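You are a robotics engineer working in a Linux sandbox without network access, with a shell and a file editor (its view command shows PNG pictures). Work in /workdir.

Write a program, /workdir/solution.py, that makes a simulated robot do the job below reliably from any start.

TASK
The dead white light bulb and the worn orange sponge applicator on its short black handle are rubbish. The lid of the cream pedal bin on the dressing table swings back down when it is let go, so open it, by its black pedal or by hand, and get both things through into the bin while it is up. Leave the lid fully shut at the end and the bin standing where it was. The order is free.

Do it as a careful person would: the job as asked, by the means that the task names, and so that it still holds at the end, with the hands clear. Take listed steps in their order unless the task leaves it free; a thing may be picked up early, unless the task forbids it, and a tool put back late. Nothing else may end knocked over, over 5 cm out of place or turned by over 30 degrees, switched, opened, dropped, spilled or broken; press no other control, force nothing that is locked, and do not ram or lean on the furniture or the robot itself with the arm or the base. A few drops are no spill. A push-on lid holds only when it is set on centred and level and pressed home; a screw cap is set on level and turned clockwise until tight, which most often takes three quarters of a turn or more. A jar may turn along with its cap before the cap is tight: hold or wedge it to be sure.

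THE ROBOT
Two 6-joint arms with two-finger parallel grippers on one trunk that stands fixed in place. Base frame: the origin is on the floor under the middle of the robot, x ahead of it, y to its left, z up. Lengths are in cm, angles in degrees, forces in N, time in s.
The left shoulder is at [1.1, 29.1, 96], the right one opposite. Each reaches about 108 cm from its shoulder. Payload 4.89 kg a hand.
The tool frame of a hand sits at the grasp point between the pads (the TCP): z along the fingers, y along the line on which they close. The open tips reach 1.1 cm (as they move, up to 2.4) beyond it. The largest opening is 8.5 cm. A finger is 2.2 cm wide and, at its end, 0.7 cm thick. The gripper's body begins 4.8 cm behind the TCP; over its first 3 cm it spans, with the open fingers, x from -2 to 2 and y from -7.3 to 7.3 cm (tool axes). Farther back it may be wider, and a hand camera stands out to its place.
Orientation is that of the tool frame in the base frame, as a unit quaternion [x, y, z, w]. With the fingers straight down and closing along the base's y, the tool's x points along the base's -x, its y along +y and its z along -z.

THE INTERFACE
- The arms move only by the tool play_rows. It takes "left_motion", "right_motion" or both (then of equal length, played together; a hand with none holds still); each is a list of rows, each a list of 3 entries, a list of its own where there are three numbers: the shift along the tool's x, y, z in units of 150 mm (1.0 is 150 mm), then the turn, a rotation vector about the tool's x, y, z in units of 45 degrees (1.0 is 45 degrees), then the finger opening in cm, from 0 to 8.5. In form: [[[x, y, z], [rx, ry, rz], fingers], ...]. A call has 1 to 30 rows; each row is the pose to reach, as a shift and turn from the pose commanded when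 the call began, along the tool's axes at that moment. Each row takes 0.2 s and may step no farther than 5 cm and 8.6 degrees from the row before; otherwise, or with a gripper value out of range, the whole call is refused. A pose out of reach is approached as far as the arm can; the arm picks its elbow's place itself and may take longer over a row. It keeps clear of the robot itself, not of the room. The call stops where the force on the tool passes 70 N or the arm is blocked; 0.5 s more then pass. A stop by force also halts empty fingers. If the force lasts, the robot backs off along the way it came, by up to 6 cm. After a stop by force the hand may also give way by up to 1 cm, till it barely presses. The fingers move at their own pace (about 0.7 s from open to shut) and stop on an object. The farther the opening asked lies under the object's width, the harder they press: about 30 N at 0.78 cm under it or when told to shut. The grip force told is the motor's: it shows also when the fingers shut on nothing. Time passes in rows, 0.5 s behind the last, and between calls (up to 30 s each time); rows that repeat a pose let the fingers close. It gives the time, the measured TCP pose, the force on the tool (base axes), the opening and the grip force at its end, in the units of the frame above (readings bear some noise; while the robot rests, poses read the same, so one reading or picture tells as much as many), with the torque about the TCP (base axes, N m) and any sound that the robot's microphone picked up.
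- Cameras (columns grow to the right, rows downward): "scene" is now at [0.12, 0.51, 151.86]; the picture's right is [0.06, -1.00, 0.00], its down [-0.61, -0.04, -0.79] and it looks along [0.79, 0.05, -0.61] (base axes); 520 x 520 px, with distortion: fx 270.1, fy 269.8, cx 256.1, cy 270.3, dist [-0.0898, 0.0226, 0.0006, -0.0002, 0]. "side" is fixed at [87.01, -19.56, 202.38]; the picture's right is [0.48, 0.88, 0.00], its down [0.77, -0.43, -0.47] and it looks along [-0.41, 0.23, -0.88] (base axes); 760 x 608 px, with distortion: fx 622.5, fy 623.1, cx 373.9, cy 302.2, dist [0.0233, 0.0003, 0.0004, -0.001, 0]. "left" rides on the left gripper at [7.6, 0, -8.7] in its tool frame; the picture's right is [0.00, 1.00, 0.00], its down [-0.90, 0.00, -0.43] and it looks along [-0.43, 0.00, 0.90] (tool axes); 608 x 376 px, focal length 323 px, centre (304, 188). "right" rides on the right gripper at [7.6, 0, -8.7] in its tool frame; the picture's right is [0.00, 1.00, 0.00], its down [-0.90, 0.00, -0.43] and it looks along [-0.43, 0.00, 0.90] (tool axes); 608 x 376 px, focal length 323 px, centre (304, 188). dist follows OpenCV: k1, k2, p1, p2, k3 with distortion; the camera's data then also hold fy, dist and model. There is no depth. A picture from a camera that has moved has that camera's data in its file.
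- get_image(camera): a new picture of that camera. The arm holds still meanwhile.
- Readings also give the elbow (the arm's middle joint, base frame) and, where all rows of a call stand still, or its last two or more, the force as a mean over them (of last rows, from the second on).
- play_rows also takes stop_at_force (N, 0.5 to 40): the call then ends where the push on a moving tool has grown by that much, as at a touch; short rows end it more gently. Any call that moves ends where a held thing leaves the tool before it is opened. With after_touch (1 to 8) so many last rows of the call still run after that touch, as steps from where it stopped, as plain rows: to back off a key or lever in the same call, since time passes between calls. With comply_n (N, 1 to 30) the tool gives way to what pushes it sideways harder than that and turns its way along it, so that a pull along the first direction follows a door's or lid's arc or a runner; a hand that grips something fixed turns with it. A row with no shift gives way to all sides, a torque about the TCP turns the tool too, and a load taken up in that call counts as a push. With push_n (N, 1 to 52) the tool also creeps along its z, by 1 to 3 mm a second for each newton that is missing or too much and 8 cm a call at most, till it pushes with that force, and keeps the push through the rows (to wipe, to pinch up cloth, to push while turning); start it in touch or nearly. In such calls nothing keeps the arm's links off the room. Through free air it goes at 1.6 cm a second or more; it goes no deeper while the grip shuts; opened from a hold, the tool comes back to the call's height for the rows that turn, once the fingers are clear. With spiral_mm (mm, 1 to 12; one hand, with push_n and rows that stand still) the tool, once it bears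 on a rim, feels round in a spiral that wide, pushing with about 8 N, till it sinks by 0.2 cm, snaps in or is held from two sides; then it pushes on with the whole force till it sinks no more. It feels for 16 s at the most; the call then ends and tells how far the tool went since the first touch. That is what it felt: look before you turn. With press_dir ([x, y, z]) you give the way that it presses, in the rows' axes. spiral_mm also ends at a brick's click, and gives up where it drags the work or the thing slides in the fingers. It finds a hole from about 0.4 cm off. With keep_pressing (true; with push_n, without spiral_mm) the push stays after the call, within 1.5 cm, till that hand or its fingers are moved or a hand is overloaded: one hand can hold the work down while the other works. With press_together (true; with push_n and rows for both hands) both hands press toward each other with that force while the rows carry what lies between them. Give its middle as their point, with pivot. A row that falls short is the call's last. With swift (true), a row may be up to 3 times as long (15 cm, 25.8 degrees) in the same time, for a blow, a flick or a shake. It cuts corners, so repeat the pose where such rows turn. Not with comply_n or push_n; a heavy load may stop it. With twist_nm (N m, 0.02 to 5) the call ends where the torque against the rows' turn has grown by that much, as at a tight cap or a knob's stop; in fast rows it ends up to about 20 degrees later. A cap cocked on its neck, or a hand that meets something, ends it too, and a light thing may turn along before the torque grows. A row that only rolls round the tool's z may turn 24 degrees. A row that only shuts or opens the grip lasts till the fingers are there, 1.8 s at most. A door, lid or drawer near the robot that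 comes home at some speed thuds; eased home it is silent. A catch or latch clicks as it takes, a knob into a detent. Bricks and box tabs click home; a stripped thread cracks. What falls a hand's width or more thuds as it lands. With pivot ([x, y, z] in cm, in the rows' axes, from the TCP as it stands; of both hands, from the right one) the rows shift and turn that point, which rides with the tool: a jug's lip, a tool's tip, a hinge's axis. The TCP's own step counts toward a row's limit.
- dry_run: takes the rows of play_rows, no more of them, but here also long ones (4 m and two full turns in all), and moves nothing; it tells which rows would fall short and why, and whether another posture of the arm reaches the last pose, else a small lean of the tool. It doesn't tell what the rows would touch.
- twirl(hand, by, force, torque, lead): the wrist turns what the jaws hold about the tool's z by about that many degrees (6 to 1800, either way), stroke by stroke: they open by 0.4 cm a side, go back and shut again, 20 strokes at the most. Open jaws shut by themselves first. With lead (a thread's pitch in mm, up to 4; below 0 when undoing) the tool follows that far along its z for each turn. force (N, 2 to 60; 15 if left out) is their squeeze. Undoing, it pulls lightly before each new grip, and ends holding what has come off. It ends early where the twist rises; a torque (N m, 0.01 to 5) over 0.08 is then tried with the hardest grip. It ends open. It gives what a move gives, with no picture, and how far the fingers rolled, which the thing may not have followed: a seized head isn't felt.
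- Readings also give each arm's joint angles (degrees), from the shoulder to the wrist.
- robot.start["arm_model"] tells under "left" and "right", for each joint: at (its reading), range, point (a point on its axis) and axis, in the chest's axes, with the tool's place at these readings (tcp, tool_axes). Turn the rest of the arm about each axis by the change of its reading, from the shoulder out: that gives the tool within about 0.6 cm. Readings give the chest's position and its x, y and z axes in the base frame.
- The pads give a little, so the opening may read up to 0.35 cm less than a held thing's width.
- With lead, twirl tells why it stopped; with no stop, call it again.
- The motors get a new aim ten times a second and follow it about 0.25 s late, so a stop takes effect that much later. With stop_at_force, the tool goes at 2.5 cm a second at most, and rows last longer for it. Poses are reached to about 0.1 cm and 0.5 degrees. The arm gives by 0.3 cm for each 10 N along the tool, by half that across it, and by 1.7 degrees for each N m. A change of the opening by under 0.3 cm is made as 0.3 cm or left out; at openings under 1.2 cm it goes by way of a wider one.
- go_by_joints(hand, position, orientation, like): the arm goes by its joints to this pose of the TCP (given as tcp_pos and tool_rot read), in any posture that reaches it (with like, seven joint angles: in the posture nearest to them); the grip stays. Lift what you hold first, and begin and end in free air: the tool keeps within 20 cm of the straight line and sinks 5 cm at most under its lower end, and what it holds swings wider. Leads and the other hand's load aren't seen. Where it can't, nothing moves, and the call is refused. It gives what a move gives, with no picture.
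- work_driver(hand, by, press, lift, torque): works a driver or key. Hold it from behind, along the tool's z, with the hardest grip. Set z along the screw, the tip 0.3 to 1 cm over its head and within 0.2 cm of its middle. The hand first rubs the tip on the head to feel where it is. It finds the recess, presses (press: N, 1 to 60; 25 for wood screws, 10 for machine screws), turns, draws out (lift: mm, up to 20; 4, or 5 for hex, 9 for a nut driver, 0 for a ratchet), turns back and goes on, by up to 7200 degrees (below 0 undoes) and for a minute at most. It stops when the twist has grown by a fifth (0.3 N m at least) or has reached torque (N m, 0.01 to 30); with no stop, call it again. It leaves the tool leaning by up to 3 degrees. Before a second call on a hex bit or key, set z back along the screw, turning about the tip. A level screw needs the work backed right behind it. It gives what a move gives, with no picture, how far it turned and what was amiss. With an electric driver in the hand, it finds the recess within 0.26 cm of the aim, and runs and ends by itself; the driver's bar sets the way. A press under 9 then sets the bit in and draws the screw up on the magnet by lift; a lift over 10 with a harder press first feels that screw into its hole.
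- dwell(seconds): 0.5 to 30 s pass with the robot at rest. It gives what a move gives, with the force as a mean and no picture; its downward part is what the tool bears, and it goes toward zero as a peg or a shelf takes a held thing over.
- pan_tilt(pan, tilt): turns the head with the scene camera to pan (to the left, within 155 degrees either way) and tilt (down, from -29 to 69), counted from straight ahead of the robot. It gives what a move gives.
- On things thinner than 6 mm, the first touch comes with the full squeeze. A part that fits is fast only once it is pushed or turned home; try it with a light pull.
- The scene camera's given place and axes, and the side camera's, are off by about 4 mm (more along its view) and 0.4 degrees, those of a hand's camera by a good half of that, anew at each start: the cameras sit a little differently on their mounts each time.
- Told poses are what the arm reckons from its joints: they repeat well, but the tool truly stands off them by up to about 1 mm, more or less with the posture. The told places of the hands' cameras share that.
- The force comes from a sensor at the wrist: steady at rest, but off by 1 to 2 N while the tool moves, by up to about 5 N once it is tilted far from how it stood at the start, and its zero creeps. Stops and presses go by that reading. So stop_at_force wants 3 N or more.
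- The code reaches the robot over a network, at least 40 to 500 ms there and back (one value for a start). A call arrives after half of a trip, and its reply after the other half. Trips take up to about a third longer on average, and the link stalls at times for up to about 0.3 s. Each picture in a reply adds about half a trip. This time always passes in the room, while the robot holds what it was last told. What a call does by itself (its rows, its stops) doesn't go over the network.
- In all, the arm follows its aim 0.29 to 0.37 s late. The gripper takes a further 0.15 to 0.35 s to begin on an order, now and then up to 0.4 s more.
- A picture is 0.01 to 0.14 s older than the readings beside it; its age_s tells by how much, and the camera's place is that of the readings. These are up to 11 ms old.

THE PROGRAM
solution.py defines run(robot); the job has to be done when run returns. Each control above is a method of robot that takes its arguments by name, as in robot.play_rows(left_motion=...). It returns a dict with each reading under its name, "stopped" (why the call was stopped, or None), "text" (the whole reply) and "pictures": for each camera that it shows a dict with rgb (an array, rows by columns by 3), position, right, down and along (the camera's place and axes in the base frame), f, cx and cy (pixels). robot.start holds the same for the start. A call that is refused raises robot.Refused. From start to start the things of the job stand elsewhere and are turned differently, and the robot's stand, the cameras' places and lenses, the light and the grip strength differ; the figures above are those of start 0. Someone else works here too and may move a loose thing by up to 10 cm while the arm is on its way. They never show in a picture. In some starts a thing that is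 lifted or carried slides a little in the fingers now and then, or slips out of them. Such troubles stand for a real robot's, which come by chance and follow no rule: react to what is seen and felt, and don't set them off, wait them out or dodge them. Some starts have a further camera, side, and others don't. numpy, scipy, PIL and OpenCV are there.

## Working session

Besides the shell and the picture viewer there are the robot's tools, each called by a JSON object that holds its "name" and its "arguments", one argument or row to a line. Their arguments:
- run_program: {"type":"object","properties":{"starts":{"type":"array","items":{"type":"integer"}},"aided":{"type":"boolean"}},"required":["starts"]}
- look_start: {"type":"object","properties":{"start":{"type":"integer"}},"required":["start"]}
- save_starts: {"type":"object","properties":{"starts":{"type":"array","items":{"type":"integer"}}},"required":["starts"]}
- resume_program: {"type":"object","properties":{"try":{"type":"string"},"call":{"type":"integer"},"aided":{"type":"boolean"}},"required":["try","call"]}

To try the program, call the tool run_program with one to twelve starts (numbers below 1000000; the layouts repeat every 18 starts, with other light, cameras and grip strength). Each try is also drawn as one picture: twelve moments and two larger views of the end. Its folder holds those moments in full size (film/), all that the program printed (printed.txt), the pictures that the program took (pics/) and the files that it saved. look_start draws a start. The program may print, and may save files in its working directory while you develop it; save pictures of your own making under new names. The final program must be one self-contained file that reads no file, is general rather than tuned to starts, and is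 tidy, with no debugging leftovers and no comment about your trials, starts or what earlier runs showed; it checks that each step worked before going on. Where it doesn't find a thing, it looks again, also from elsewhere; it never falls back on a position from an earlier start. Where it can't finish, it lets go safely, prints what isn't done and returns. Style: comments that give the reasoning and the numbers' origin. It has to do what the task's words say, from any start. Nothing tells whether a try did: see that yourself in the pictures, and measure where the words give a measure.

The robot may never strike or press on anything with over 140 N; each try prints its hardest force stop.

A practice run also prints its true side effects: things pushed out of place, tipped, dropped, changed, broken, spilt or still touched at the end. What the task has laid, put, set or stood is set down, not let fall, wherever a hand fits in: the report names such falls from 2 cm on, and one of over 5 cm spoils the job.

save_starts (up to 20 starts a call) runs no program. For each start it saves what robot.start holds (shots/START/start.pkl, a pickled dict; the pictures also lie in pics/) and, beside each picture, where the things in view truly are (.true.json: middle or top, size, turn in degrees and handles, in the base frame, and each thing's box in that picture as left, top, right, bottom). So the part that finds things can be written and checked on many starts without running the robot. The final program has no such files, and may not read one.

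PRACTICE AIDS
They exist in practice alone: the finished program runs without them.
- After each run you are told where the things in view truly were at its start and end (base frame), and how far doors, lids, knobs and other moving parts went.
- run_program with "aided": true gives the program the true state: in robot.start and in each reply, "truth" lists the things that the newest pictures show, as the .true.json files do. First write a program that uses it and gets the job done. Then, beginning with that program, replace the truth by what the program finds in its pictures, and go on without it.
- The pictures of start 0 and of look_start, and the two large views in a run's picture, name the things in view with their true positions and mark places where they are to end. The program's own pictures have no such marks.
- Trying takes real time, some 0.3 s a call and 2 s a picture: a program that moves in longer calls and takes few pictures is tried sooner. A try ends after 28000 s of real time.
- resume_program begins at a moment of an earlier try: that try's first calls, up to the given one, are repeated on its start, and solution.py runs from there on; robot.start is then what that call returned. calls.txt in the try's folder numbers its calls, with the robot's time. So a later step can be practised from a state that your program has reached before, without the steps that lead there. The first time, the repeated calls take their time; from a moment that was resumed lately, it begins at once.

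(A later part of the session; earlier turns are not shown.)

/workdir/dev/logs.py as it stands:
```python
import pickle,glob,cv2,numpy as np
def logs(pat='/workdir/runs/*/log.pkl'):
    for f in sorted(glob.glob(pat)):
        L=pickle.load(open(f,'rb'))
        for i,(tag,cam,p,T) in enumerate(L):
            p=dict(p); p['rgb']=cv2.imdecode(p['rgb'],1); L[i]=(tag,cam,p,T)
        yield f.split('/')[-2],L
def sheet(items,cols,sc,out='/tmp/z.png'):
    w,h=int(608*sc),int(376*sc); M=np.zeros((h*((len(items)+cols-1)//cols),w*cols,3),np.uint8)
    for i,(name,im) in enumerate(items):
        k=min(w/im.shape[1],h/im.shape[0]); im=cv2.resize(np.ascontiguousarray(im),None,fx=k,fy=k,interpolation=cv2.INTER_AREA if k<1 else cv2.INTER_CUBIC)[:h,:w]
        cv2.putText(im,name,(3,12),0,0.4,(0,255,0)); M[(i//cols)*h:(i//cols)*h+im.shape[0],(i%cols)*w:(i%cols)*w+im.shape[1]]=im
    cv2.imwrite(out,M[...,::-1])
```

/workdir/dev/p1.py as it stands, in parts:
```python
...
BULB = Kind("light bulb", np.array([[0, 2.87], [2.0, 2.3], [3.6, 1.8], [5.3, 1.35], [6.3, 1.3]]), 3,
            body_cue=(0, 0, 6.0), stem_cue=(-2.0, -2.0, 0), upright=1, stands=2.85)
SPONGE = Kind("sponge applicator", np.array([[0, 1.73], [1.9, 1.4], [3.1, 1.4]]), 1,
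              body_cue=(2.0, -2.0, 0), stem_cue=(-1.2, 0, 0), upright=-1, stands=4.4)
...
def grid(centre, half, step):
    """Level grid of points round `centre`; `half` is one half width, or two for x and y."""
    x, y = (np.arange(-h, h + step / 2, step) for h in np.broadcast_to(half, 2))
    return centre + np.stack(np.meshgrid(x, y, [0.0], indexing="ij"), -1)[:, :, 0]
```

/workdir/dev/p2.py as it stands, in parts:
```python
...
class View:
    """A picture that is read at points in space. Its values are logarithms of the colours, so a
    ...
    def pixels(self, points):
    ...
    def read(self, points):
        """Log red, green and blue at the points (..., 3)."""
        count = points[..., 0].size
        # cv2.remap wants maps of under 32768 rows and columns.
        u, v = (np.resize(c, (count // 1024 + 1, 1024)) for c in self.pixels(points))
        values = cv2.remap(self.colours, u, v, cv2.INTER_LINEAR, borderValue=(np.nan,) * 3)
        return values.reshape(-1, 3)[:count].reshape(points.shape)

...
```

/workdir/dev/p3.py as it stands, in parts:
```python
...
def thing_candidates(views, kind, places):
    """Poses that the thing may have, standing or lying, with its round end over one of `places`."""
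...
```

{"name": "run_program", "arguments": {
  "starts": [4,6,7,8,11,12,13,14],
  "aided": true
}}

```text
start 4: the program ran to its end; ended at 67 s after 41 calls; force stops 0; side effects: none; picture: runs/007_start4/film.png
truly, at the start (base frame, cm): pedal bin lid middle [69.3, 3.1, 112.3], turned to -0.0 degrees (shut 0.0, open 94.0); sponge applicator middle [56.3, -27.1, 79.1], turned 177.0 degrees; pedal bin middle [69.4, 3.0, 93.2], turned -144.0 degrees; warm white light bulb middle [57.4, -36.4, 81.2], turned -89.0 degrees
truly, at the end (base frame, cm): pedal bin lid middle [69.3, 3.1, 112.3], turned to -0.0 degrees (shut 0.0, open 94.0); sponge applicator middle [55.2, -28.4, 79.1], turned -170.0 degrees; pedal bin middle [69.4, 3.0, 93.2], turned -144.0 degrees; warm white light bulb middle [59.7, -36.6, 78.4], turned -100.0 degrees; swatch card middle [76.5, -31.0, 76.0], turned -84.0 degrees; palette lid middle [79.5, -41.5, 77.1], turned to -0.0 degrees (shut 0.0, open 135.0); eyeshadow palette middle [79.5, -41.5, 76.4], turned -35.0 degrees; paper tissue middle [86.7, -21.7, 76.2], its own corners [[80.9, -15.2, 76.2], [78.1, -24.1, 76.0], [92.4, -28.6, 76.0], [95.2, -19.0, 76.0]], 100% lying open; lipstick cap middle [80.0, -52.5, 80.9], turned -90.0 degrees; lipstick middle [80.0, -52.5, 79.3], turned -90.0 degrees; eyeshadow pot lid middle [87.6, -40.4, 78.0], turned -90.0 degrees; eyeshadow pot middle [87.6, -40.4, 77.0], turned -90.0 degrees; lipstick cap middle [78.8, -56.5, 80.9], turned -90.0 degrees; lipstick middle [78.8, -56.5, 79.3], turned -90.0 degrees; nail polish cap middle [91.8, -36.5, 79.7], turned -102.0 degrees; nail polish bottle middle [91.8, -36.5, 77.7], turned -102.0 degrees
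truly, parts that move: pedal bin lid turns from 0 (shut) to 94 (open) degrees: -0 at the start, -0 to -0 on the way, -0 at the end; palette lid turns from 0 (shut) to 135 (open) degrees: -0 at the start, -0 to -0 on the way, -0 at the end
truth warm white light bulb [57.4, -36.4, 81.2] 0 -89.0
truth warm white light bulb [57.4, -36.4, 81.2] 0 -89.0
truth warm white light bulb [62.6, -37.0, 79.8] 67 -96.0
truth warm white light bulb [62.6, -37.0, 79.8] 67 -96.0
truth sponge applicator [56.3, -27.1, 79.1] 0 177.0
truth sponge applicator [56.3, -27.1, 79.1] 0 177.0
truth sponge applicator [56.3, -27.1, 79.1] 0 177.0
grasp sponge applicator None 3.4 37.7 [0.1, -0.1, 0.2]
lifted None 3.4
]
head pan, tilt: [-3.0, 40.2]

start 6: the program ran to its end; ended at 93 s after 58 calls; force stops 0; side effects: none; picture: runs/007_start6/film.png
truly, at the start (base frame, cm): pedal bin lid middle [72.8, 4.1, 112.3], turned to -0.0 degrees (shut 0.0, open 94.0); sponge applicator middle [60.1, -22.9, 79.1], turned -99.0 degrees; pedal bin middle [72.9, 4.0, 93.2], turned -136.0 degrees; warm white light bulb middle [60.4, -42.0, 81.2], turned -164.0 degrees
truly, at the end (base frame, cm): pedal bin lid middle [72.8, 4.1, 112.3], turned to -0.0 degrees (shut 0.0, open 94.0); sponge applicator middle [62.1, -28.5, 77.6], turned -111.0 degrees; pedal bin middle [72.9, 4.0, 93.2], turned -136.0 degrees; warm white light bulb middle [60.3, -38.3, 78.4], turned -176.0 degrees; swatch card middle [81.5, -41.0, 76.0], turned -84.0 degrees; paper tissue middle [91.7, -31.7, 76.2], its own corners [[85.9, -25.2, 76.2], [83.1, -34.1, 76.0], [97.4, -38.6, 76.0], [100.2, -29.0, 76.0]], 100% lying open; palette lid middle [84.5, -51.5, 77.1], turned to -0.0 degrees (shut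 0.0, open 135.0); eyeshadow palette middle [84.5, -51.5, 76.4], turned -35.0 degrees; mirror light knob middle [96.2, -22.1, 79.0], turned to 0.0 degrees (shut 0.0, open 120.0); eyeshadow pot lid middle [92.6, -50.4, 78.0], turned -90.0 degrees; eyeshadow pot middle [92.6, -50.4, 77.0], turned -90.0 degrees; nail polish cap middle [96.8, -46.5, 79.7], turned -102.0 degrees; nail polish bottle middle [96.8, -46.5, 77.7], turned -102.0 degrees; lipstick cap middle [85.0, -62.5, 80.9], turned -90.0 degrees; makeup mirror middle [102.8, -21.6, 92.9], turned -90.0 degrees; lipstick middle [85.0, -62.5, 79.3], turned -90.0 degrees
truly, parts that move: pedal bin lid turns from 0 (shut) to 94 (open) degrees: -0 at the start, -0 to -0 on the way, -0 at the end; palette lid turns from 0 (shut) to 135 (open) degrees: -0 at the start, -0 to -0 on the way, -0 at the end; pedal turns from 0 (shut) to 6 (open) degrees: -0 at the start, -0 to -0 on the way, -0 at the end; mirror light knob turns from 0 (shut) to 120 (open) degrees: 0 at the start, 0 to 0 on the way, 0 at the end
truth warm white light bulb [60.4, -42.0, 81.2] 0 -164.0
truth warm white light bulb [60.4, -42.0, 81.2] 0 -164.0
truth warm white light bulb [60.4, -42.0, 81.2] 0 -164.0
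grasp light bulb None 2.67 26.9 [-0.3, 0.4, 0.9]
lifted None 2.67
]
head pan, tilt: [-5.8, 32.0]
truth sponge applicator [60.1, -22.9, 79.1] 0 -99.0
truth sponge applicator [60.1, -22.9, 79.1] 0 -99.0
truth sponge applicator [60.1, -22.9, 79.1] 0 -99.0
grasp sponge applicator None 0.0 20.7 [0.1, 0.0, 0.4]
lifted None 0.0
truth sponge applicator [60.1, -22.9, 79.1] 0 -99.0
truth sponge applicator [64.4, -29.3, 79.1] 0 -109.0
truth sponge applicator [64.4, -29.3, 79.1] 0 -109.0
grasp sponge applicator None 3.37 26.6 [-0.4, 0.6, 0.5]
lifted None 3.37
]
head pan, tilt: [-5.8, 32.0]

start 7: the program ran to its end; ended at 72 s after 47 calls; force stops 0; side effects: none; picture: runs/007_start7/film.png
truly, at the start (base frame, cm): pedal bin lid middle [63.5, -1.9, 112.3], turned to -0.0 degrees (shut 0.0, open 94.0); sponge applicator middle [43.1, -26.6, 79.1], turned -49.0 degrees; pedal bin middle [63.6, -1.9, 93.2], turned -100.0 degrees; warm white light bulb middle [53.4, -46.6, 81.2], turned 1.0 degrees
truly, at the end (base frame, cm): pedal bin lid middle [63.5, -1.9, 112.3], turned to -0.0 degrees (shut 0.0, open 94.0); sponge applicator middle [43.0, -28.2, 79.1], turned -42.0 degrees; pedal bin middle [63.6, -1.9, 93.2], turned -100.0 degrees; warm white light bulb middle [57.4, -47.4, 78.4], turned 99.0 degrees; pedal middle [48.8, 0.6, 79.9], turned to -0.0 degrees (shut 0.0, open 6.0); swatch card middle [71.5, -41.0, 76.0], turned -84.0 degrees; paper tissue middle [81.7, -31.7, 76.2], its own corners [[75.9, -25.2, 76.2], [73.1, -34.1, 76.0], [87.4, -38.6, 76.0], [90.2, -29.0, 76.0]], 100% lying open; palette lid middle [74.5, -51.5, 77.1], turned to -0.0 degrees (shut 0.0, open 135.0); eyeshadow palette middle [74.5, -51.5, 76.4], turned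 -35.0 degrees
truly, parts that move: pedal bin lid turns from 0 (shut) to 94 (open) degrees: -0 at the start, -0 to -0 on the way, -0 at the end; palette lid turns from 0 (shut) to 135 (open) degrees: -0 at the start, -0 to -0 on the way, -0 at the end; pedal turns from 0 (shut) to 6 (open) degrees: -0 at the start, -0 to -0 on the way, -0 at the end; mirror light knob turns from 0 (shut) to 120 (open) degrees: 0 at the start, 0 to 0 on the way, 0 at the end
truth warm white light bulb [53.4, -46.6, 81.2] 0 1.0
truth warm white light bulb [53.4, -46.6, 81.2] 0 1.0
truth warm white light bulb [53.4, -46.6, 81.2] 0 1.0
grasp light bulb None 2.68 31.0 [-0.4, 0.8, 2.7]
lifted None 2.68

head pan, tilt: [-15.9, 34.6]
truth sponge applicator [43.1, -26.6, 79.1] 0 -49.0
truth sponge applicator [43.1, -26.6, 79.1] 0 -49.0
truth sponge applicator [43.1, -26.6, 79.1] 0 -49.0
grasp sponge applicator None 3.52 29.5 [-1.2, -0.2, 2.9]
lifted None 3.52

head pan, tilt: [-15.9, 34.6]

start 8: the program ran to its end; ended at 76 s after 47 calls; force stops 0; side effects: none; picture: runs/007_start8/film.png
truly, at the start (base frame, cm): pedal bin lid middle [67.6, 12.4, 112.3], turned to -0.0 degrees (shut 0.0, open 94.0); sponge applicator middle [60.6, -11.6, 79.1], turned -23.0 degrees; pedal bin middle [67.7, 12.3, 93.2], turned -142.0 degrees; warm white light bulb middle [59.8, -27.2, 81.2], turned 150.0 degrees
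truly, at the end (base frame, cm): pedal bin lid middle [67.6, 12.4, 112.3], turned to -0.0 degrees (shut 0.0, open 94.0); sponge applicator middle [59.1, -12.4, 79.1], turned -20.0 degrees; pedal bin middle [67.7, 12.3, 93.2], turned -142.0 degrees; warm white light bulb middle [62.0, -24.4, 78.4], turned 142.0 degrees; swatch card middle [81.5, -36.0, 76.0], turned -84.0 degrees; pedal middle [58.4, 24.1, 79.9], turned to -0.0 degrees (shut 0.0, open 6.0); paper tissue middle [91.7, -26.7, 76.2], its own corners [[85.9, -20.2, 76.2], [83.1, -29.1, 76.0], [97.4, -33.6, 76.0], [100.2, -24.0, 76.0]], 100% lying open; mirror light knob middle [96.2, -17.1, 79.0], turned to 0.0 degrees (shut 0.0, open 120.0); palette lid middle [84.5, -46.5, 77.1], turned to -0.0 degrees (shut 0.0, open 135.0); eyeshadow palette middle [84.5, -46.5, 76.4], turned -35.0 degrees
truly, parts that move: pedal bin lid turns from 0 (shut) to 94 (open) degrees: -0 at the start, -0 to -0 on the way, -0 at the end; palette lid turns from 0 (shut) to 135 (open) degrees: -0 at the start, -0 to -0 on the way, -0 at the end; mirror light knob turns from 0 (shut) to 120 (open) degrees: 0 at the start, 0 to 0 on the way, 0 at the end; pedal turns from 0 (shut) to 6 (open) degrees: -0 at the start, -0 to -0 on the way, -0 at the end
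truth warm white light bulb [59.8, -27.2, 81.2] 0 150.0
truth warm white light bulb [59.8, -27.2, 81.2] 0 150.0
truth warm white light bulb [59.8, -27.2, 81.2] 0 150.0
grasp light bulb None 2.65 25.6 [0.1, 0.6, 1.7]
lifted None 2.65
]]
head pan, tilt: [1.5, 35.8]
truth sponge applicator [60.6, -11.6, 79.1] 0 -23.0
truth sponge applicator [60.6, -11.6, 79.1] 0 -23.0
truth sponge applicator [60.6, -11.6, 79.1] 0 -23.0
grasp sponge applicator None 3.52 26.4 [-0.1, 0.6, 0.5]
lifted None 3.52
]]
head pan, tilt: [1.5, 35.8]

start 11: the program ran to its end; ended at 78 s after 47 calls; force stops 0; side effects: none; picture: runs/007_start11/film.png
truly, at the start (base frame, cm): pedal bin lid middle [59.2, 20.4, 112.3], turned to -0.0 degrees (shut 0.0, open 94.0); sponge applicator middle [54.4, -10.5, 79.1], turned -66.0 degrees; pedal bin middle [59.3, 20.3, 93.2], turned -148.0 degrees; warm white light bulb middle [55.8, -37.3, 81.2], turned 1.0 degrees
truly, at the end (base frame, cm): pedal bin lid middle [59.2, 20.4, 112.3], turned to -0.0 degrees (shut 0.0, open 94.0); sponge applicator middle [51.8, -11.6, 77.6], turned -76.0 degrees; pedal bin middle [59.3, 20.3, 93.2], turned -148.0 degrees; warm white light bulb middle [56.2, -33.6, 78.4], turned -10.0 degrees; swatch card middle [76.5, -36.0, 76.0], turned -84.0 degrees; paper tissue middle [86.7, -26.7, 76.2], its own corners [[80.9, -20.2, 76.2], [78.1, -29.1, 76.0], [92.4, -33.6, 76.0], [95.2, -24.0, 76.0]], 100% lying open
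truly, parts that move: pedal bin lid turns from 0 (shut) to 94 (open) degrees: -0 at the start, -0 to -0 on the way, -0 at the end; palette lid turns from 0 (shut) to 135 (open) degrees: -0 at the start, -0 to -0 on the way, -0 at the end; mirror light knob turns from 0 (shut) to 120 (open) degrees: 0 at the start, 0 to 0 on the way, 0 at the end; pedal turns from 0 (shut) to 6 (open) degrees: -0 at the start, -0 to -0 on the way, -0 at the end
truth warm white light bulb [55.8, -37.3, 81.2] 0 1.0
truth warm white light bulb [55.8, -37.3, 81.2] 0 1.0
truth warm white light bulb [55.8, -37.3, 81.2] 0 1.0
grasp light bulb None 2.67 25.5 [0.0, -0.4, 0.9]
lifted None 2.67
]]
head pan, tilt: [5.7, 40.6]
truth sponge applicator [54.4, -10.5, 79.1] 0 -66.0
truth sponge applicator [54.4, -10.5, 79.1] 0 -66.0
truth sponge applicator [54.4, -10.5, 79.1] 0 -66.0
grasp sponge applicator None 3.45 25.4 [0.1, -0.2, 0.6]
lifted None 3.45
]]
head pan, tilt: [5.7, 40.6]

start 12: the program ran to its end; ended at 80 s after 49 calls; force stops 0; side effects: none; picture: runs/007_start12/film.png
truly, at the start (base frame, cm): pedal bin lid middle [69.1, -1.6, 112.3], turned to -0.0 degrees (shut 0.0, open 94.0); sponge applicator middle [47.6, -38.6, 79.1], turned -78.0 degrees; pedal bin middle [69.1, -1.7, 93.2], turned -155.0 degrees; warm white light bulb middle [56.4, -42.6, 81.2], turned -70.0 degrees
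truly, at the end (base frame, cm): pedal bin lid middle [69.1, -1.6, 112.3], turned to -0.0 degrees (shut 0.0, open 94.0); sponge applicator middle [48.8, -46.4, 77.6], turned -11.0 degrees; pedal bin middle [69.1, -1.7, 93.2], turned -155.0 degrees; warm white light bulb middle [57.2, -46.1, 78.4], turned 67.0 degrees; swatch card middle [76.5, -36.0, 76.0], turned -84.0 degrees; palette lid middle [79.5, -46.5, 77.1], turned to -0.0 degrees (shut 0.0, open 135.0); eyeshadow palette middle [79.5, -46.5, 76.4], turned -35.0 degrees; lipstick cap middle [80.0, -57.5, 80.9], turned -90.0 degrees; lipstick cap middle [78.8, -61.5, 80.9], turned -90.0 degrees; lipstick middle [80.0, -57.5, 79.3], turned -90.0 degrees; lipstick middle [78.8, -61.5, 79.3], turned -90.0 degrees; lipstick cap middle [77.6, -65.5, 80.9], turned -90.0 degrees; lipstick middle [77.6, -65.5, 79.3], turned -90.0 degrees; eyeshadow pot lid middle [87.6, -45.4, 78.0], turned -90.0 degrees; eyeshadow pot middle [87.6, -45.4, 77.0], turned -90.0 degrees; face powder compact lid middle [90.8, -51.8, 77.2], turned to -0.0 degrees (shut 0.0, open 130.0)
truly, parts that move: pedal bin lid turns from 0 (shut) to 94 (open) degrees: -0 at the start, -0 to -0 on the way, -0 at the end; palette lid turns from 0 (shut) to 135 (open) degrees: -0 at the start, -0 to -0 on the way, -0 at the end; face powder compact lid turns from 0 (shut) to 130 (open) degrees: -0 at the start, -0 to -0 on the way, -0 at the end
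truth warm white light bulb [56.4, -42.6, 81.2] 0 -70.0
truth warm white light bulb [56.4, -42.6, 81.2] 0 -70.0
truth warm white light bulb [56.4, -42.6, 81.2] 0 -70.0
grasp light bulb None 2.67 21.0 [-0.3, 0.2, 1.6]
lifted None 2.67
]
head pan, tilt: [-4.1, 36.7]
truth sponge applicator [47.6, -38.6, 79.1] 0 -78.0
truth sponge applicator [47.6, -38.6, 79.1] 0 -78.0
truth sponge applicator [47.6, -38.6, 79.1] 0 -78.0
grasp sponge applicator None 0.0 16.6 [0.0, -0.2, 0.3]
lifted None 0.0
truth sponge applicator [47.6, -38.6, 79.1] 0 -78.0
truth sponge applicator [48.8, -46.4, 77.6] 86 -11.0

start 13: the program ran to its end; ended at 70 s after 47 calls; force stops 0; side effects: none; picture: runs/007_start13/film.png
truly, at the start (base frame, cm): pedal bin lid middle [67.8, 11.1, 112.3], turned to -0.0 degrees (shut 0.0, open 94.0); sponge applicator middle [61.3, -11.3, 79.1], turned -53.0 degrees; pedal bin middle [67.9, 11.1, 93.2], turned -126.0 degrees; warm white light bulb middle [52.3, -35.5, 81.2], turned -144.0 degrees
truly, at the end (base frame, cm): pedal bin lid middle [67.8, 11.1, 112.3], turned to -0.0 degrees (shut 0.0, open 94.0); sponge applicator middle [59.9, -10.4, 79.1], turned -61.0 degrees; pedal bin middle [67.9, 11.1, 93.2], turned -126.0 degrees; warm white light bulb middle [48.4, -34.3, 78.4], turned -115.0 degrees; pedal middle [55.8, 19.9, 79.9], turned to -0.0 degrees (shut 0.0, open 6.0); swatch card middle [76.5, -36.0, 76.0], turned -84.0 degrees; mirror light knob middle [91.2, -17.1, 79.0], turned to 0.0 degrees (shut 0.0, open 120.0); paper tissue middle [86.7, -26.7, 76.2], its own corners [[80.9, -20.2, 76.2], [78.1, -29.1, 76.0], [92.4, -33.6, 76.0], [95.2, -24.0, 76.0]], 100% lying open; makeup mirror middle [97.8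, -16.6, 92.9], turned -90.0 degrees; mirror head middle [97.8, -16.6, 108.8], turned to -0.0 degrees (shut 0.0, open 180.0); palette lid middle [79.5, -46.5, 77.1], turned to -0.0 degrees (shut 0.0, open 135.0); eyeshadow palette middle [79.5, -46.5, 76.4], turned -35.0 degrees
truly, parts that move: pedal bin lid turns from 0 (shut) to 94 (open) degrees: -0 at the start, -0 to -0 on the way, -0 at the end; palette lid turns from 0 (shut) to 135 (open) degrees: -0 at the start, -0 to -0 on the way, -0 at the end; pedal turns from 0 (shut) to 6 (open) degrees: -0 at the start, -0 to -0 on the way, -0 at the end; mirror light knob turns from 0 (shut) to 120 (open) degrees: 0 at the start, 0 to 0 on the way, 0 at the end; mirror head turns from 0 (shut) to 180 (open) degrees: -0 at the start, -0 to -0 on the way, -0 at the end
truth warm white light bulb [52.3, -35.5, 81.2] 0 -144.0
truth warm white light bulb [52.3, -35.5, 81.2] 0 -144.0
truth warm white light bulb [52.3, -35.5, 81.2] 0 -144.0
grasp light bulb None 2.79 26.5 [-0.7, -0.1, 0.4]
lifted None 2.79
]]
head pan, tilt: [1.1, 34.9]
truth sponge applicator [61.3, -11.3, 79.1] 0 -53.0
truth sponge applicator [61.3, -11.3, 79.1] 0 -53.0
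truth sponge applicator [61.3, -11.3, 79.1] 0 -53.0
grasp sponge applicator None 3.51 26.4 [-0.6, -0.2, 0.2]
lifted None 3.51
]]
head pan, tilt: [1.1, 34.9]

start 14: the program ran to its end; ended at 76 s after 47 calls; force stops 0; side effects: none; picture: runs/007_start14/film.png
truly, at the start (base frame, cm): pedal bin lid middle [63.6, 12.1, 112.3], turned to -0.0 degrees (shut 0.0, open 94.0); sponge applicator middle [59.6, -39.3, 79.1], turned 157.0 degrees; pedal bin middle [63.7, 12.1, 93.2], turned -99.0 degrees; warm white light bulb middle [47.4, -13.4, 81.2], turned 23.0 degrees
truly, at the end (base frame, cm): pedal bin lid middle [63.9, 12.6, 112.3], turned to -0.0 degrees (shut 0.0, open 94.0); sponge applicator middle [61.3, -38.8, 79.1], turned 155.0 degrees; pedal bin middle [64.0, 12.6, 93.2], turned -99.0 degrees; warm white light bulb middle [49.2, -9.9, 78.4], turned -45.0 degrees; swatch card middle [76.5, -36.0, 76.0], turned -84.0 degrees; palette lid middle [79.5, -46.5, 77.1], turned to -0.0 degrees (shut 0.0, open 135.0); eyeshadow palette middle [79.5, -46.5, 76.4], turned -35.0 degrees; lipstick cap middle [80.0, -57.5, 80.9], turned -90.0 degrees; lipstick middle [80.0, -57.5, 79.3], turned -90.0 degrees; eyeshadow pot lid middle [87.6, -45.4, 78.0], turned -90.0 degrees; lipstick cap middle [78.8, -61.5, 80.9], turned -90.0 degrees; eyeshadow pot middle [87.6, -45.4, 77.0], turned -90.0 degrees; lipstick middle [78.8, -61.5, 79.3], turned -90.0 degrees; paper tissue middle [86.7, -26.7, 76.2], its own corners [[80.9, -20.2, 76.2], [78.1, -29.1, 76.0], [92.4, -33.6, 76.0], [95.2, -24.0, 76.0]], 100% lying open; nail polish cap middle [91.8, -41.5, 79.7], turned -102.0 degrees; lipstick cap middle [77.6, -65.5, 80.9],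 turned -90.0 degrees
truly, parts that move: pedal bin lid turns from 0 (shut) to 94 (open) degrees: -0 at the start, -0 to 0.4 on the way, -0 at the end; pedal turns from 0 (shut) to 6 (open) degrees: -0 at the start, -0 to -0 on the way, -0 at the end; mirror light knob turns from 0 (shut) to 120 (open) degrees: 0 at the start, 0 to 0 on the way, 0 at the end; palette lid turns from 0 (shut) to 135 (open) degrees: -0 at the start, -0 to -0 on the way, -0 at the end
truth warm white light bulb [47.4, -13.4, 81.2] 0 23.0
truth warm white light bulb [47.4, -13.4, 81.2] 0 23.0
truth warm white light bulb [47.4, -13.4, 81.2] 0 23.0
grasp light bulb None 2.65 44.0 [0.1, 0.5, 0.8]
lifted None 2.65
: [-1.5, 35.3]
stops so far: 1
truth sponge applicator [59.6, -39.3, 79.1] 0 157.0
truth sponge applicator [59.6, -39.3, 79.1] 0 157.0
truth sponge applicator [59.6, -39.3, 79.1] 0 157.0
grasp sponge applicator None 3.54 41.9 [0.2, 0.2, 0.3]
lifted None 3.54
: [-1.5, 35.3]
stops so far: 1
```

```bash
cd /workdir/dev; python3 - <<'E'
from logs import *
it=[]
for n,L in logs('/workdir/runs/007_*/log.pkl'):
    it+=[(n+tag,p['rgb']) for tag,c,p,T in [L[-8],L[-6],L[-4],L[-1]]]
sheet(it,4,0.66)
E
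```

```text
(no output)
```

View /tmp/z.png

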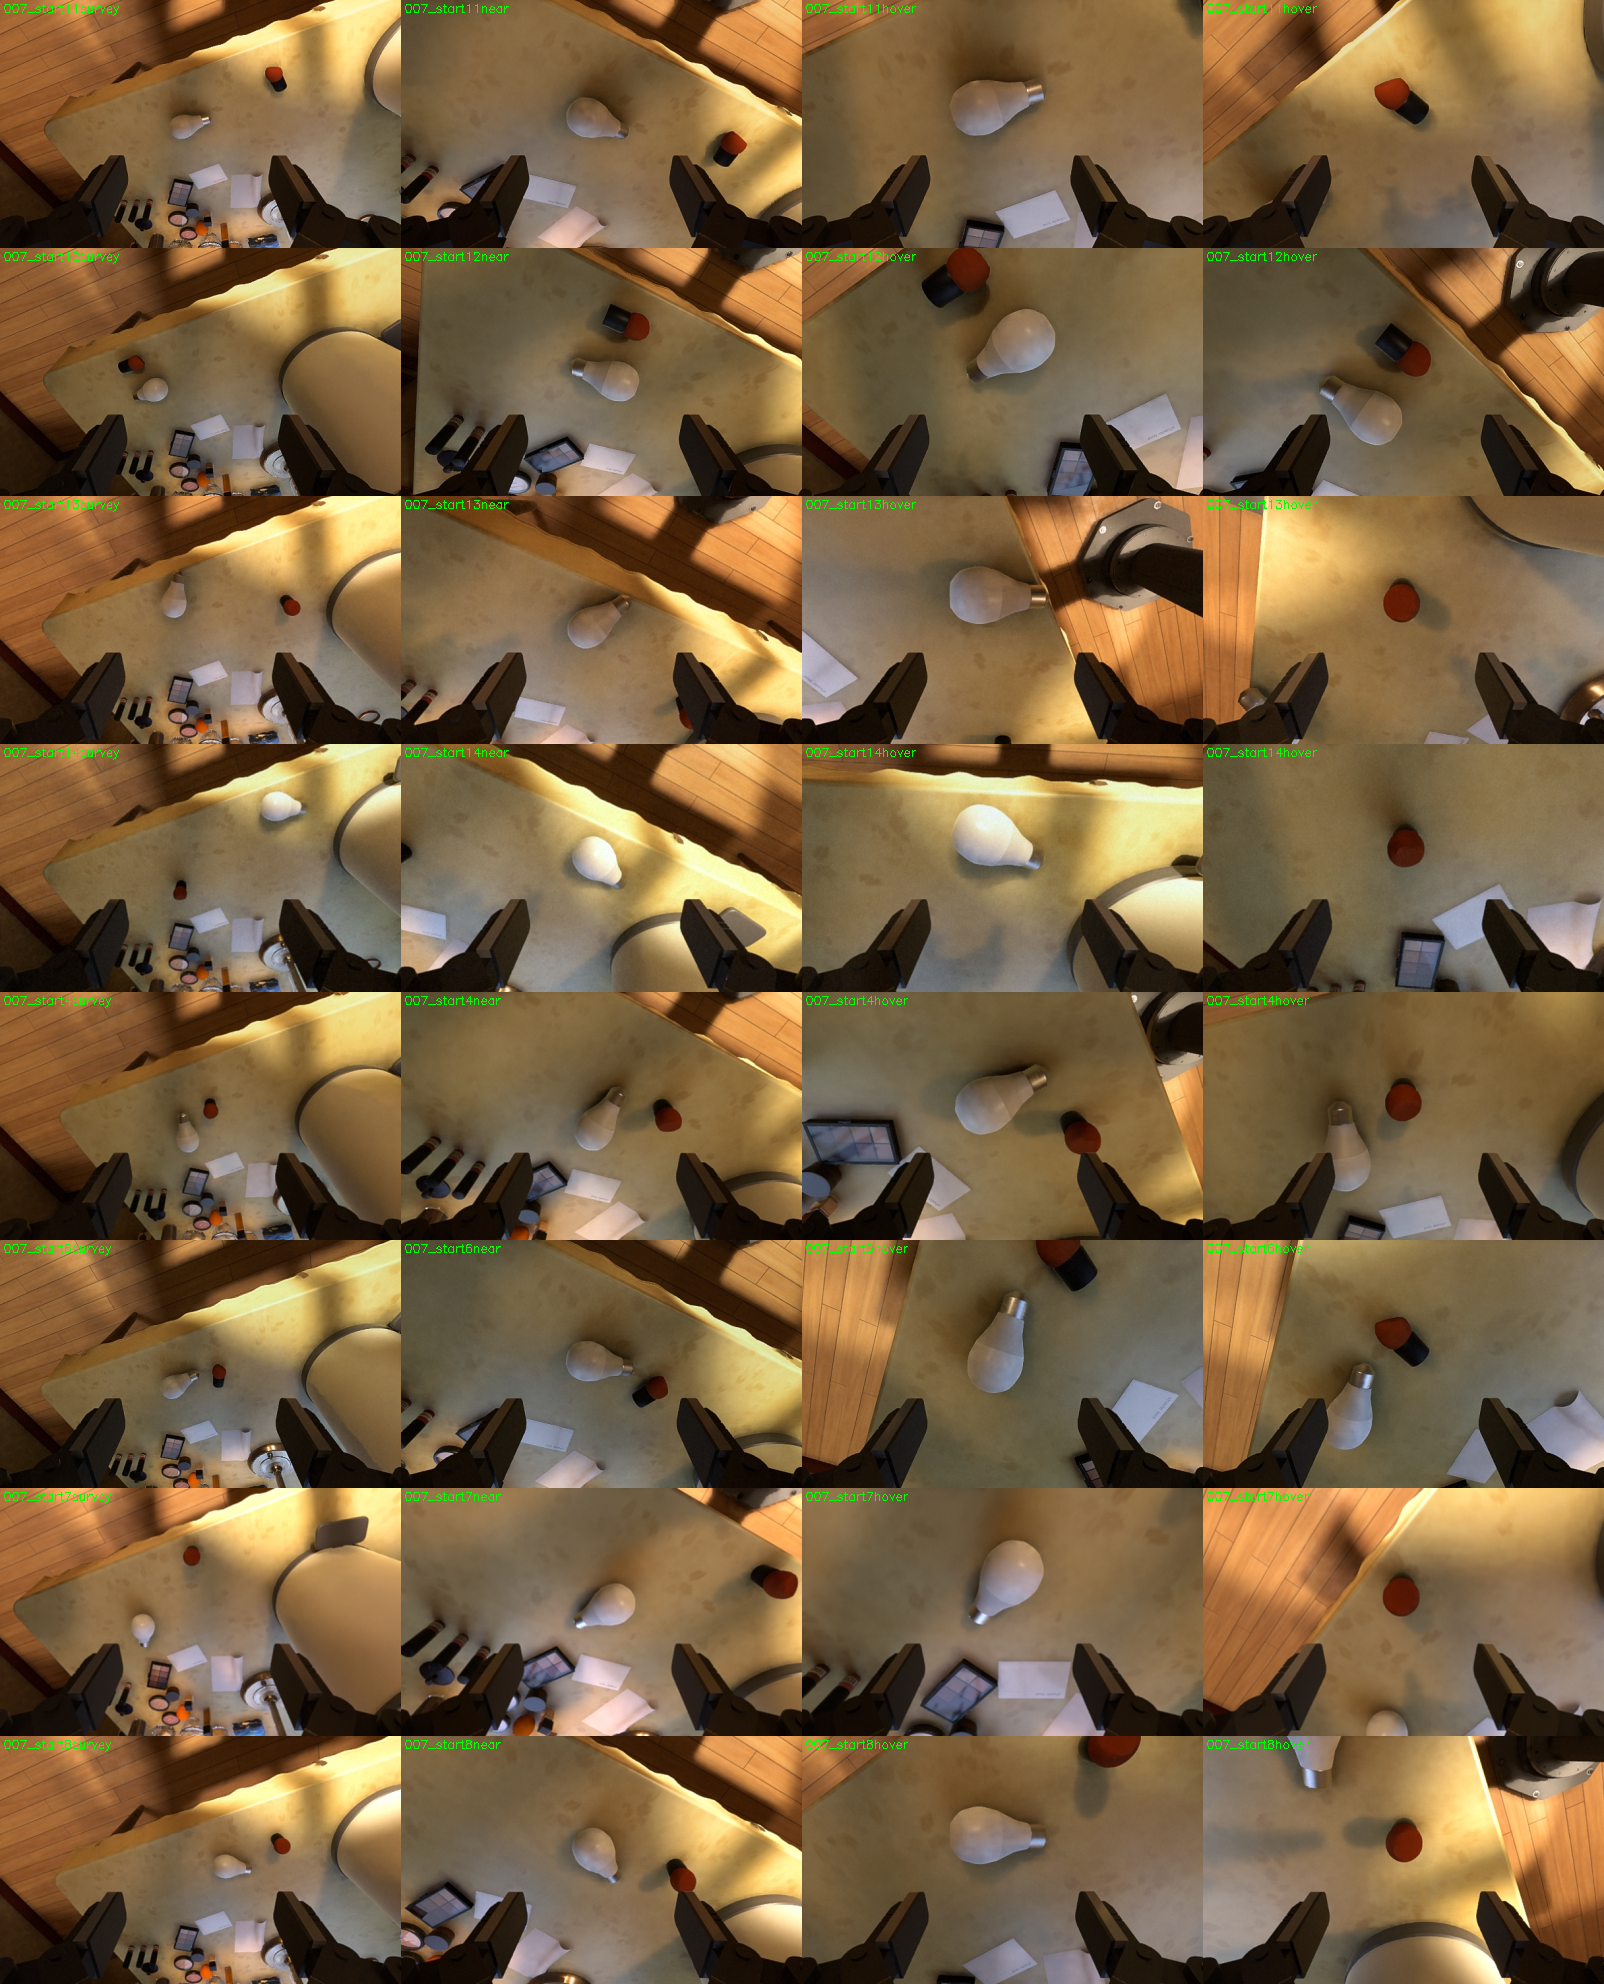

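```bash
cd /workdir/dev; cat > ev.py <<'E'
exec(open('p1.py').read()+open('p2.py').read()+open('p3.py').read())
from logs import *
import time,sys
N={'light bulb':'warm white light bulb','sponge applicator':'sponge applicator'}
def groups(pat='/workdir/runs/*/log.pkl'):
    for n,L in logs(pat):
        i=0; seen={}
        while i<len(L):
            tag=L[i][0]
            k=2 if tag in('survey','near') and i+1<len(L) and L[i+1][0]==tag else 1
            for x in L[i:i+k]: seen.update(x[3])
            if tag in('survey','near','hover'): yield n,i,tag,[View(x[2],True) for x in L[i:i+k]],dict(seen)
            i+=k
def middle(t):
    return t.centre+t.axis*(2.4 if t.kind is BULB else 1.3)
def aim(views):
    v=views[0]; return v.position+v.axes[2]*(79-v.position[2])/v.axes[2][2]
E
cat > a.py <<'E'
exec(open('ev.py').read())
for n,i,tag,views,T in groups():
    if tag!='survey': continue
    o=f'{n:12s}{i:3d} '; t0=time.time()
    for k in (BULB,SPONGE):
        C=thing_candidates(views,k,grid(np.array([62,-30,0.]),(30,42),0.5)); tr=T[N[k.name]]; q=np.array(tr['centre'][:2])
        good=[c for c in C if np.linalg.norm(middle(c)[:2]-q)<4]; bad=[c for c in C if np.linalg.norm(middle(c)[:2]-q)>=4]
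        g=good[0] if good else None
        o+= (f"{(middle(g)[:2]-q).round(1)} {g.axis[2]:.0f}/{tr['tilt']} {np.round(g.score[:3],2)}" if g else 'MISS '+str(tr['centre']))+f" bad {bad[0].centre[:2].round()} {np.round(bad[0].score[:3],1)} | "
    print(o,round(time.time()-t0,1))
E
python3 a.py
```

```text
006_start1    2 [-0.1  0.1] 1/0 [5.25 0.66 0.52] bad [56.  8.] [5.6 0.7 0.2] | [-0.6  0. ] -1/0 [5.93 0.81 0.88] bad [ 78. -62.] [-0.7  0.3  0.5] |  0.7
006_start10   2 [-0.1 -0. ] 1/0 [7.92 0.78 0.71] bad [ 44. -18.] [5.2 0.8 0.1] | [-0.4  0. ] -1/0 [8.57 0.93 0.88] bad [ 89. -39.] [-0.4  0.2  0.6] |  0.8
006_start10   7 [2.1 0.9] -0/0 [3.81 0.67 0.1 ] bad [ 82. -40.] [4.9 0.6 0.5] | [-0.4 -0.1] -1/0 [8.62 0.93 0.89] bad [ 89. -39.] [-0.   0.2  0.6] |  0.8
006_start10  13 MISS [67.1, 16.1, 80.8] bad [ 83. -40.] [5.3 0.6 0.8] | [-0.3  0. ] -1/0 [8.58 0.92 0.9 ] bad [ 89. -39.] [-0.3  0.3  0.5] |  0.7
006_start2    2 MISS [62.7, -21.3, 81.2] bad [ 92. -21.] [6.2 0.8 0.4] | [-0.2  0.1] -1/0 [6.81 0.91 0.72] bad [ 91. -44.] [0.8 0.3 0.5] |  0.9
006_start2    8 MISS [56.9, 14.3, 83.7] bad [ 92. -21.] [6.6 0.8 0.3] | [-0.2  0.1] -1/0 [6.77 0.9  0.74] bad [ 91. -44.] [1.3 0.3 0.6] |  0.9
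006_start3    2 MISS [60.5, -42.0, 81.2] bad [ 92. -22.] [7.3 0.6 0.8] | [-0.2 -0.4] -1/0 [6.55 0.87 0.72] bad [ 91. -45.] [1.4 0.3 0.6] |  0.8
006_start3    8 MISS [64.0, 13.8, 80.8] bad [ 92. -22.] [6.4 0.6 0.8] | [-0.4 -0.4] -1/0 [6.41 0.85 0.73] bad [ 91. -45.] [1.8 0.4 0.6] |  0.8
006_start5    2 MISS [64.9, -24.0, 81.2] bad [ 88. -40.] [ 4.2  0.8 -0.5] | [-0.5 -0.2] -1/0 [7.32 0.9  0.76] bad [ 92. -40.] [-1.2  0.5  0.1] |  0.8
006_start5    8 MISS [68.1, 20.5, 80.8] bad [ 73. -32.] [4.9 0.5 0.7] | [-0.5 -0.3] -1/0 [7.59 0.9  0.8 ] bad [ 91. -36.] [-0.2  0.2  0.7] |  0.7
006_start9    2 [ 0.4 -0.2] 1/0 [7.47 0.7  0.7 ] bad [ 74. -41.] [4.9 0.6 0.6] | [-0.2 -0.1] -1/0 [8.65 0.91 0.91] bad [ 79. -62.] [-1.3  0.3  0.4] |  0.9
006_start9    8 [-3.8  0.2] -0/104 [5.3  0.7  0.33] bad [ 74. -41.] [5.7 0.7 0.5] | [-0.2 -0.1] -1/0 [8.8  0.92 0.93] bad [ 90. -24.] [-1.   0.2  0.5] |  0.9
007_start11   0 MISS [55.8, -37.3, 81.2] bad [ 74. -37.] [4.3 0.5 0.7] | [-0.2 -0.5] -1/0 [7.6  0.92 0.89] bad [ 92. -42.] [-0.4  0.3  0.6] |  0.8
007_start11   8 [-0.2  0.3] -0/104 [8.15 0.79 0.36] bad [ 74. -37.] [4.2 0.5 0.6] | [ 0.5 -0.4] -0/86 [9.03 0.87 0.93] bad [ 92. -41.] [-0.5  0.3  0.5] |  0.9
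007_start12   0 [0.8 0.3] 1/0 [4.45 0.59 0.53] bad [ 75. -36.] [5.4 0.5 0.7] | [0.2 0.1] -1/0 [6.71 0.88 0.72] bad [ 79. -60.] [-1.5  0.2  0.4] |  0.8
007_start12  10 [ 0.6 -0.2] -0/104 [11.9   0.92  0.48] bad [ 75. -37.] [ 2.8  0.6 -0. ] | [ 0.5 -0.2] -0/86 [6.35 0.7  0.79] bad [ 90. -20.] [0.7 0.2 0.7] |  0.7
007_start13   0 MISS [52.3, -35.5, 81.2] bad [ 74. -37.] [5.7 0.6 0.7] | [-0.4 -0.3] -1/0 [6.3  0.89 0.87] bad [ 93. -45.] [-0.4  0.6 -0. ] |  0.8
007_start13   8 [0.1 0.1] -0/104 [9.13 0.91 0.26] bad [ 74. -37.] [5.4 0.6 0.7] | [-0.5 -0.2] -1/0 [4.16 0.86 0.9 ] bad [ 93. -45.] [-0.2  0.6  0. ] |  0.8
007_start14   0 [-1.4  1.1] -0/0 [2.83 0.59 0.27] bad [54. 10.] [5.6 0.8 0.3] | [-0.6  0.1] -1/0 [7.57 0.86 0.86] bad [ 93. -45.] [-0.3  0.6  0.1] |  0.8
007_start14   8 [0.2 0.2] -0/104 [10.31  0.93  0.25] bad [56.  8.] [ 5.   0.8 -0. ] | [-0.5  0.1] -1/0 [7.73 0.86 0.87] bad [ 89. -21.] [0.5 0.3 0.7] |  0.8
007_start4    0 MISS [57.4, -36.4, 81.2] bad [ 78. -40.] [5.4 0.6 0.8] | [-0.1  0.1] -1/0 [7.9  0.89 0.86] bad [ 92. -36.] [-0.6  0.2  0.6] |  0.8
007_start4    8 [0.5 0.6] -0/104 [ 2.38  0.75 -0.03] bad [ 77. -40.] [4.8 0.7 0.3] | [-0.2  0.1] -1/0 [7.71 0.89 0.84] bad [ 92. -36.] [-0.8  0.2  0.6] |  0.8
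007_start6    0 MISS [60.4, -42.0, 81.2] bad [ 44. -25.] [2.3 0.6 0.1] | [-0.2 -0.1] -1/0 [8.15 0.9  0.89] bad [ 83. -66.] [-1.   0.3  0.5] |  0.8
007_start6   11 [-0.1  0.5] -0/104 [6.54 0.72 0.41] bad [ 44. -24.] [2.  0.5 0.2] | [ 0.4 -0.1] -0/86 [8.9  0.88 0.91] bad [ 84. -62.] [-0.9  0.3  0.5] |  0.8
007_start7    0 [-0.2 -0.2] 1/0 [7.7  0.74 0.69] bad [ 91. -27.] [8.3 0.7 0.8] | [-0.4 -0.4] -1/0 [5.77 0.87 0.57] bad [ 91. -50.] [0.8 0.3 0.6] |  0.8
007_start7    8 [-0.4 -0.5] -0/104 [10.63  0.89  0.54] bad [ 91. -27.] [7.6 0.6 0.8] | [-0.4 -0.3] -1/0 [5.39 0.88 0.44] bad [ 90. -50.] [1.2 0.4 0.6] |  0.8
007_start8    0 MISS [59.8, -27.2, 81.2] bad [ 80. -68.] [4.4 0.6 0.7] | [-0.6 -0.2] -1/0 [6.02 0.9  0.88] bad [43.  8.] [-0.2  0.3  0.5] |  0.8
007_start8    8 [0.4 0.4] -0/104 [7.75 0.85 0.09] bad [ 78. -37.] [3.4 0.5 0.7] | [-0.5 -0.2] -1/0 [6.15 0.9  0.87] bad [43.  8.] [-0.3  0.3  0.5] |  0.8
```

```bash
cd /workdir/dev; cat > a.py <<'E'
exec(open('ev.py').read())
it=[]
for n,i,tag,views,T in groups():
    tr=T[N['light bulb']]
    if tag=='survey' and i<3:
        v=views[1]; c=np.array([*tr['centre'][:2],79.5]); u,w=v.pixels(c); u,w=int(u),int(w)
        sl=np.s_[max(w-35,0):w+35,max(u-35,0):u+35]
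        C=v.colours[sl]
        def g(x,s): return np.repeat(np.clip(128+(x-np.nanmedian(x))*s,0,255).astype(np.uint8)[...,None],3,2)
        row=np.hstack([v.picture['rgb'][sl],g(C[...,2],300),g(C[...,2]-C[...,1],600),g(C[...,0]+C[...,2]-2*C[...,1],600)])
        it.append(cv2.resize(row,(840,210),interpolation=cv2.INTER_CUBIC))
M=np.vstack([np.hstack(it[i:i+2]) for i in range(0,len(it)-1,2)]); cv2.imwrite('/tmp/z.png',M[...,::-1])
E
python3 a.py 2>/dev/null
```

```text
(no output)
```

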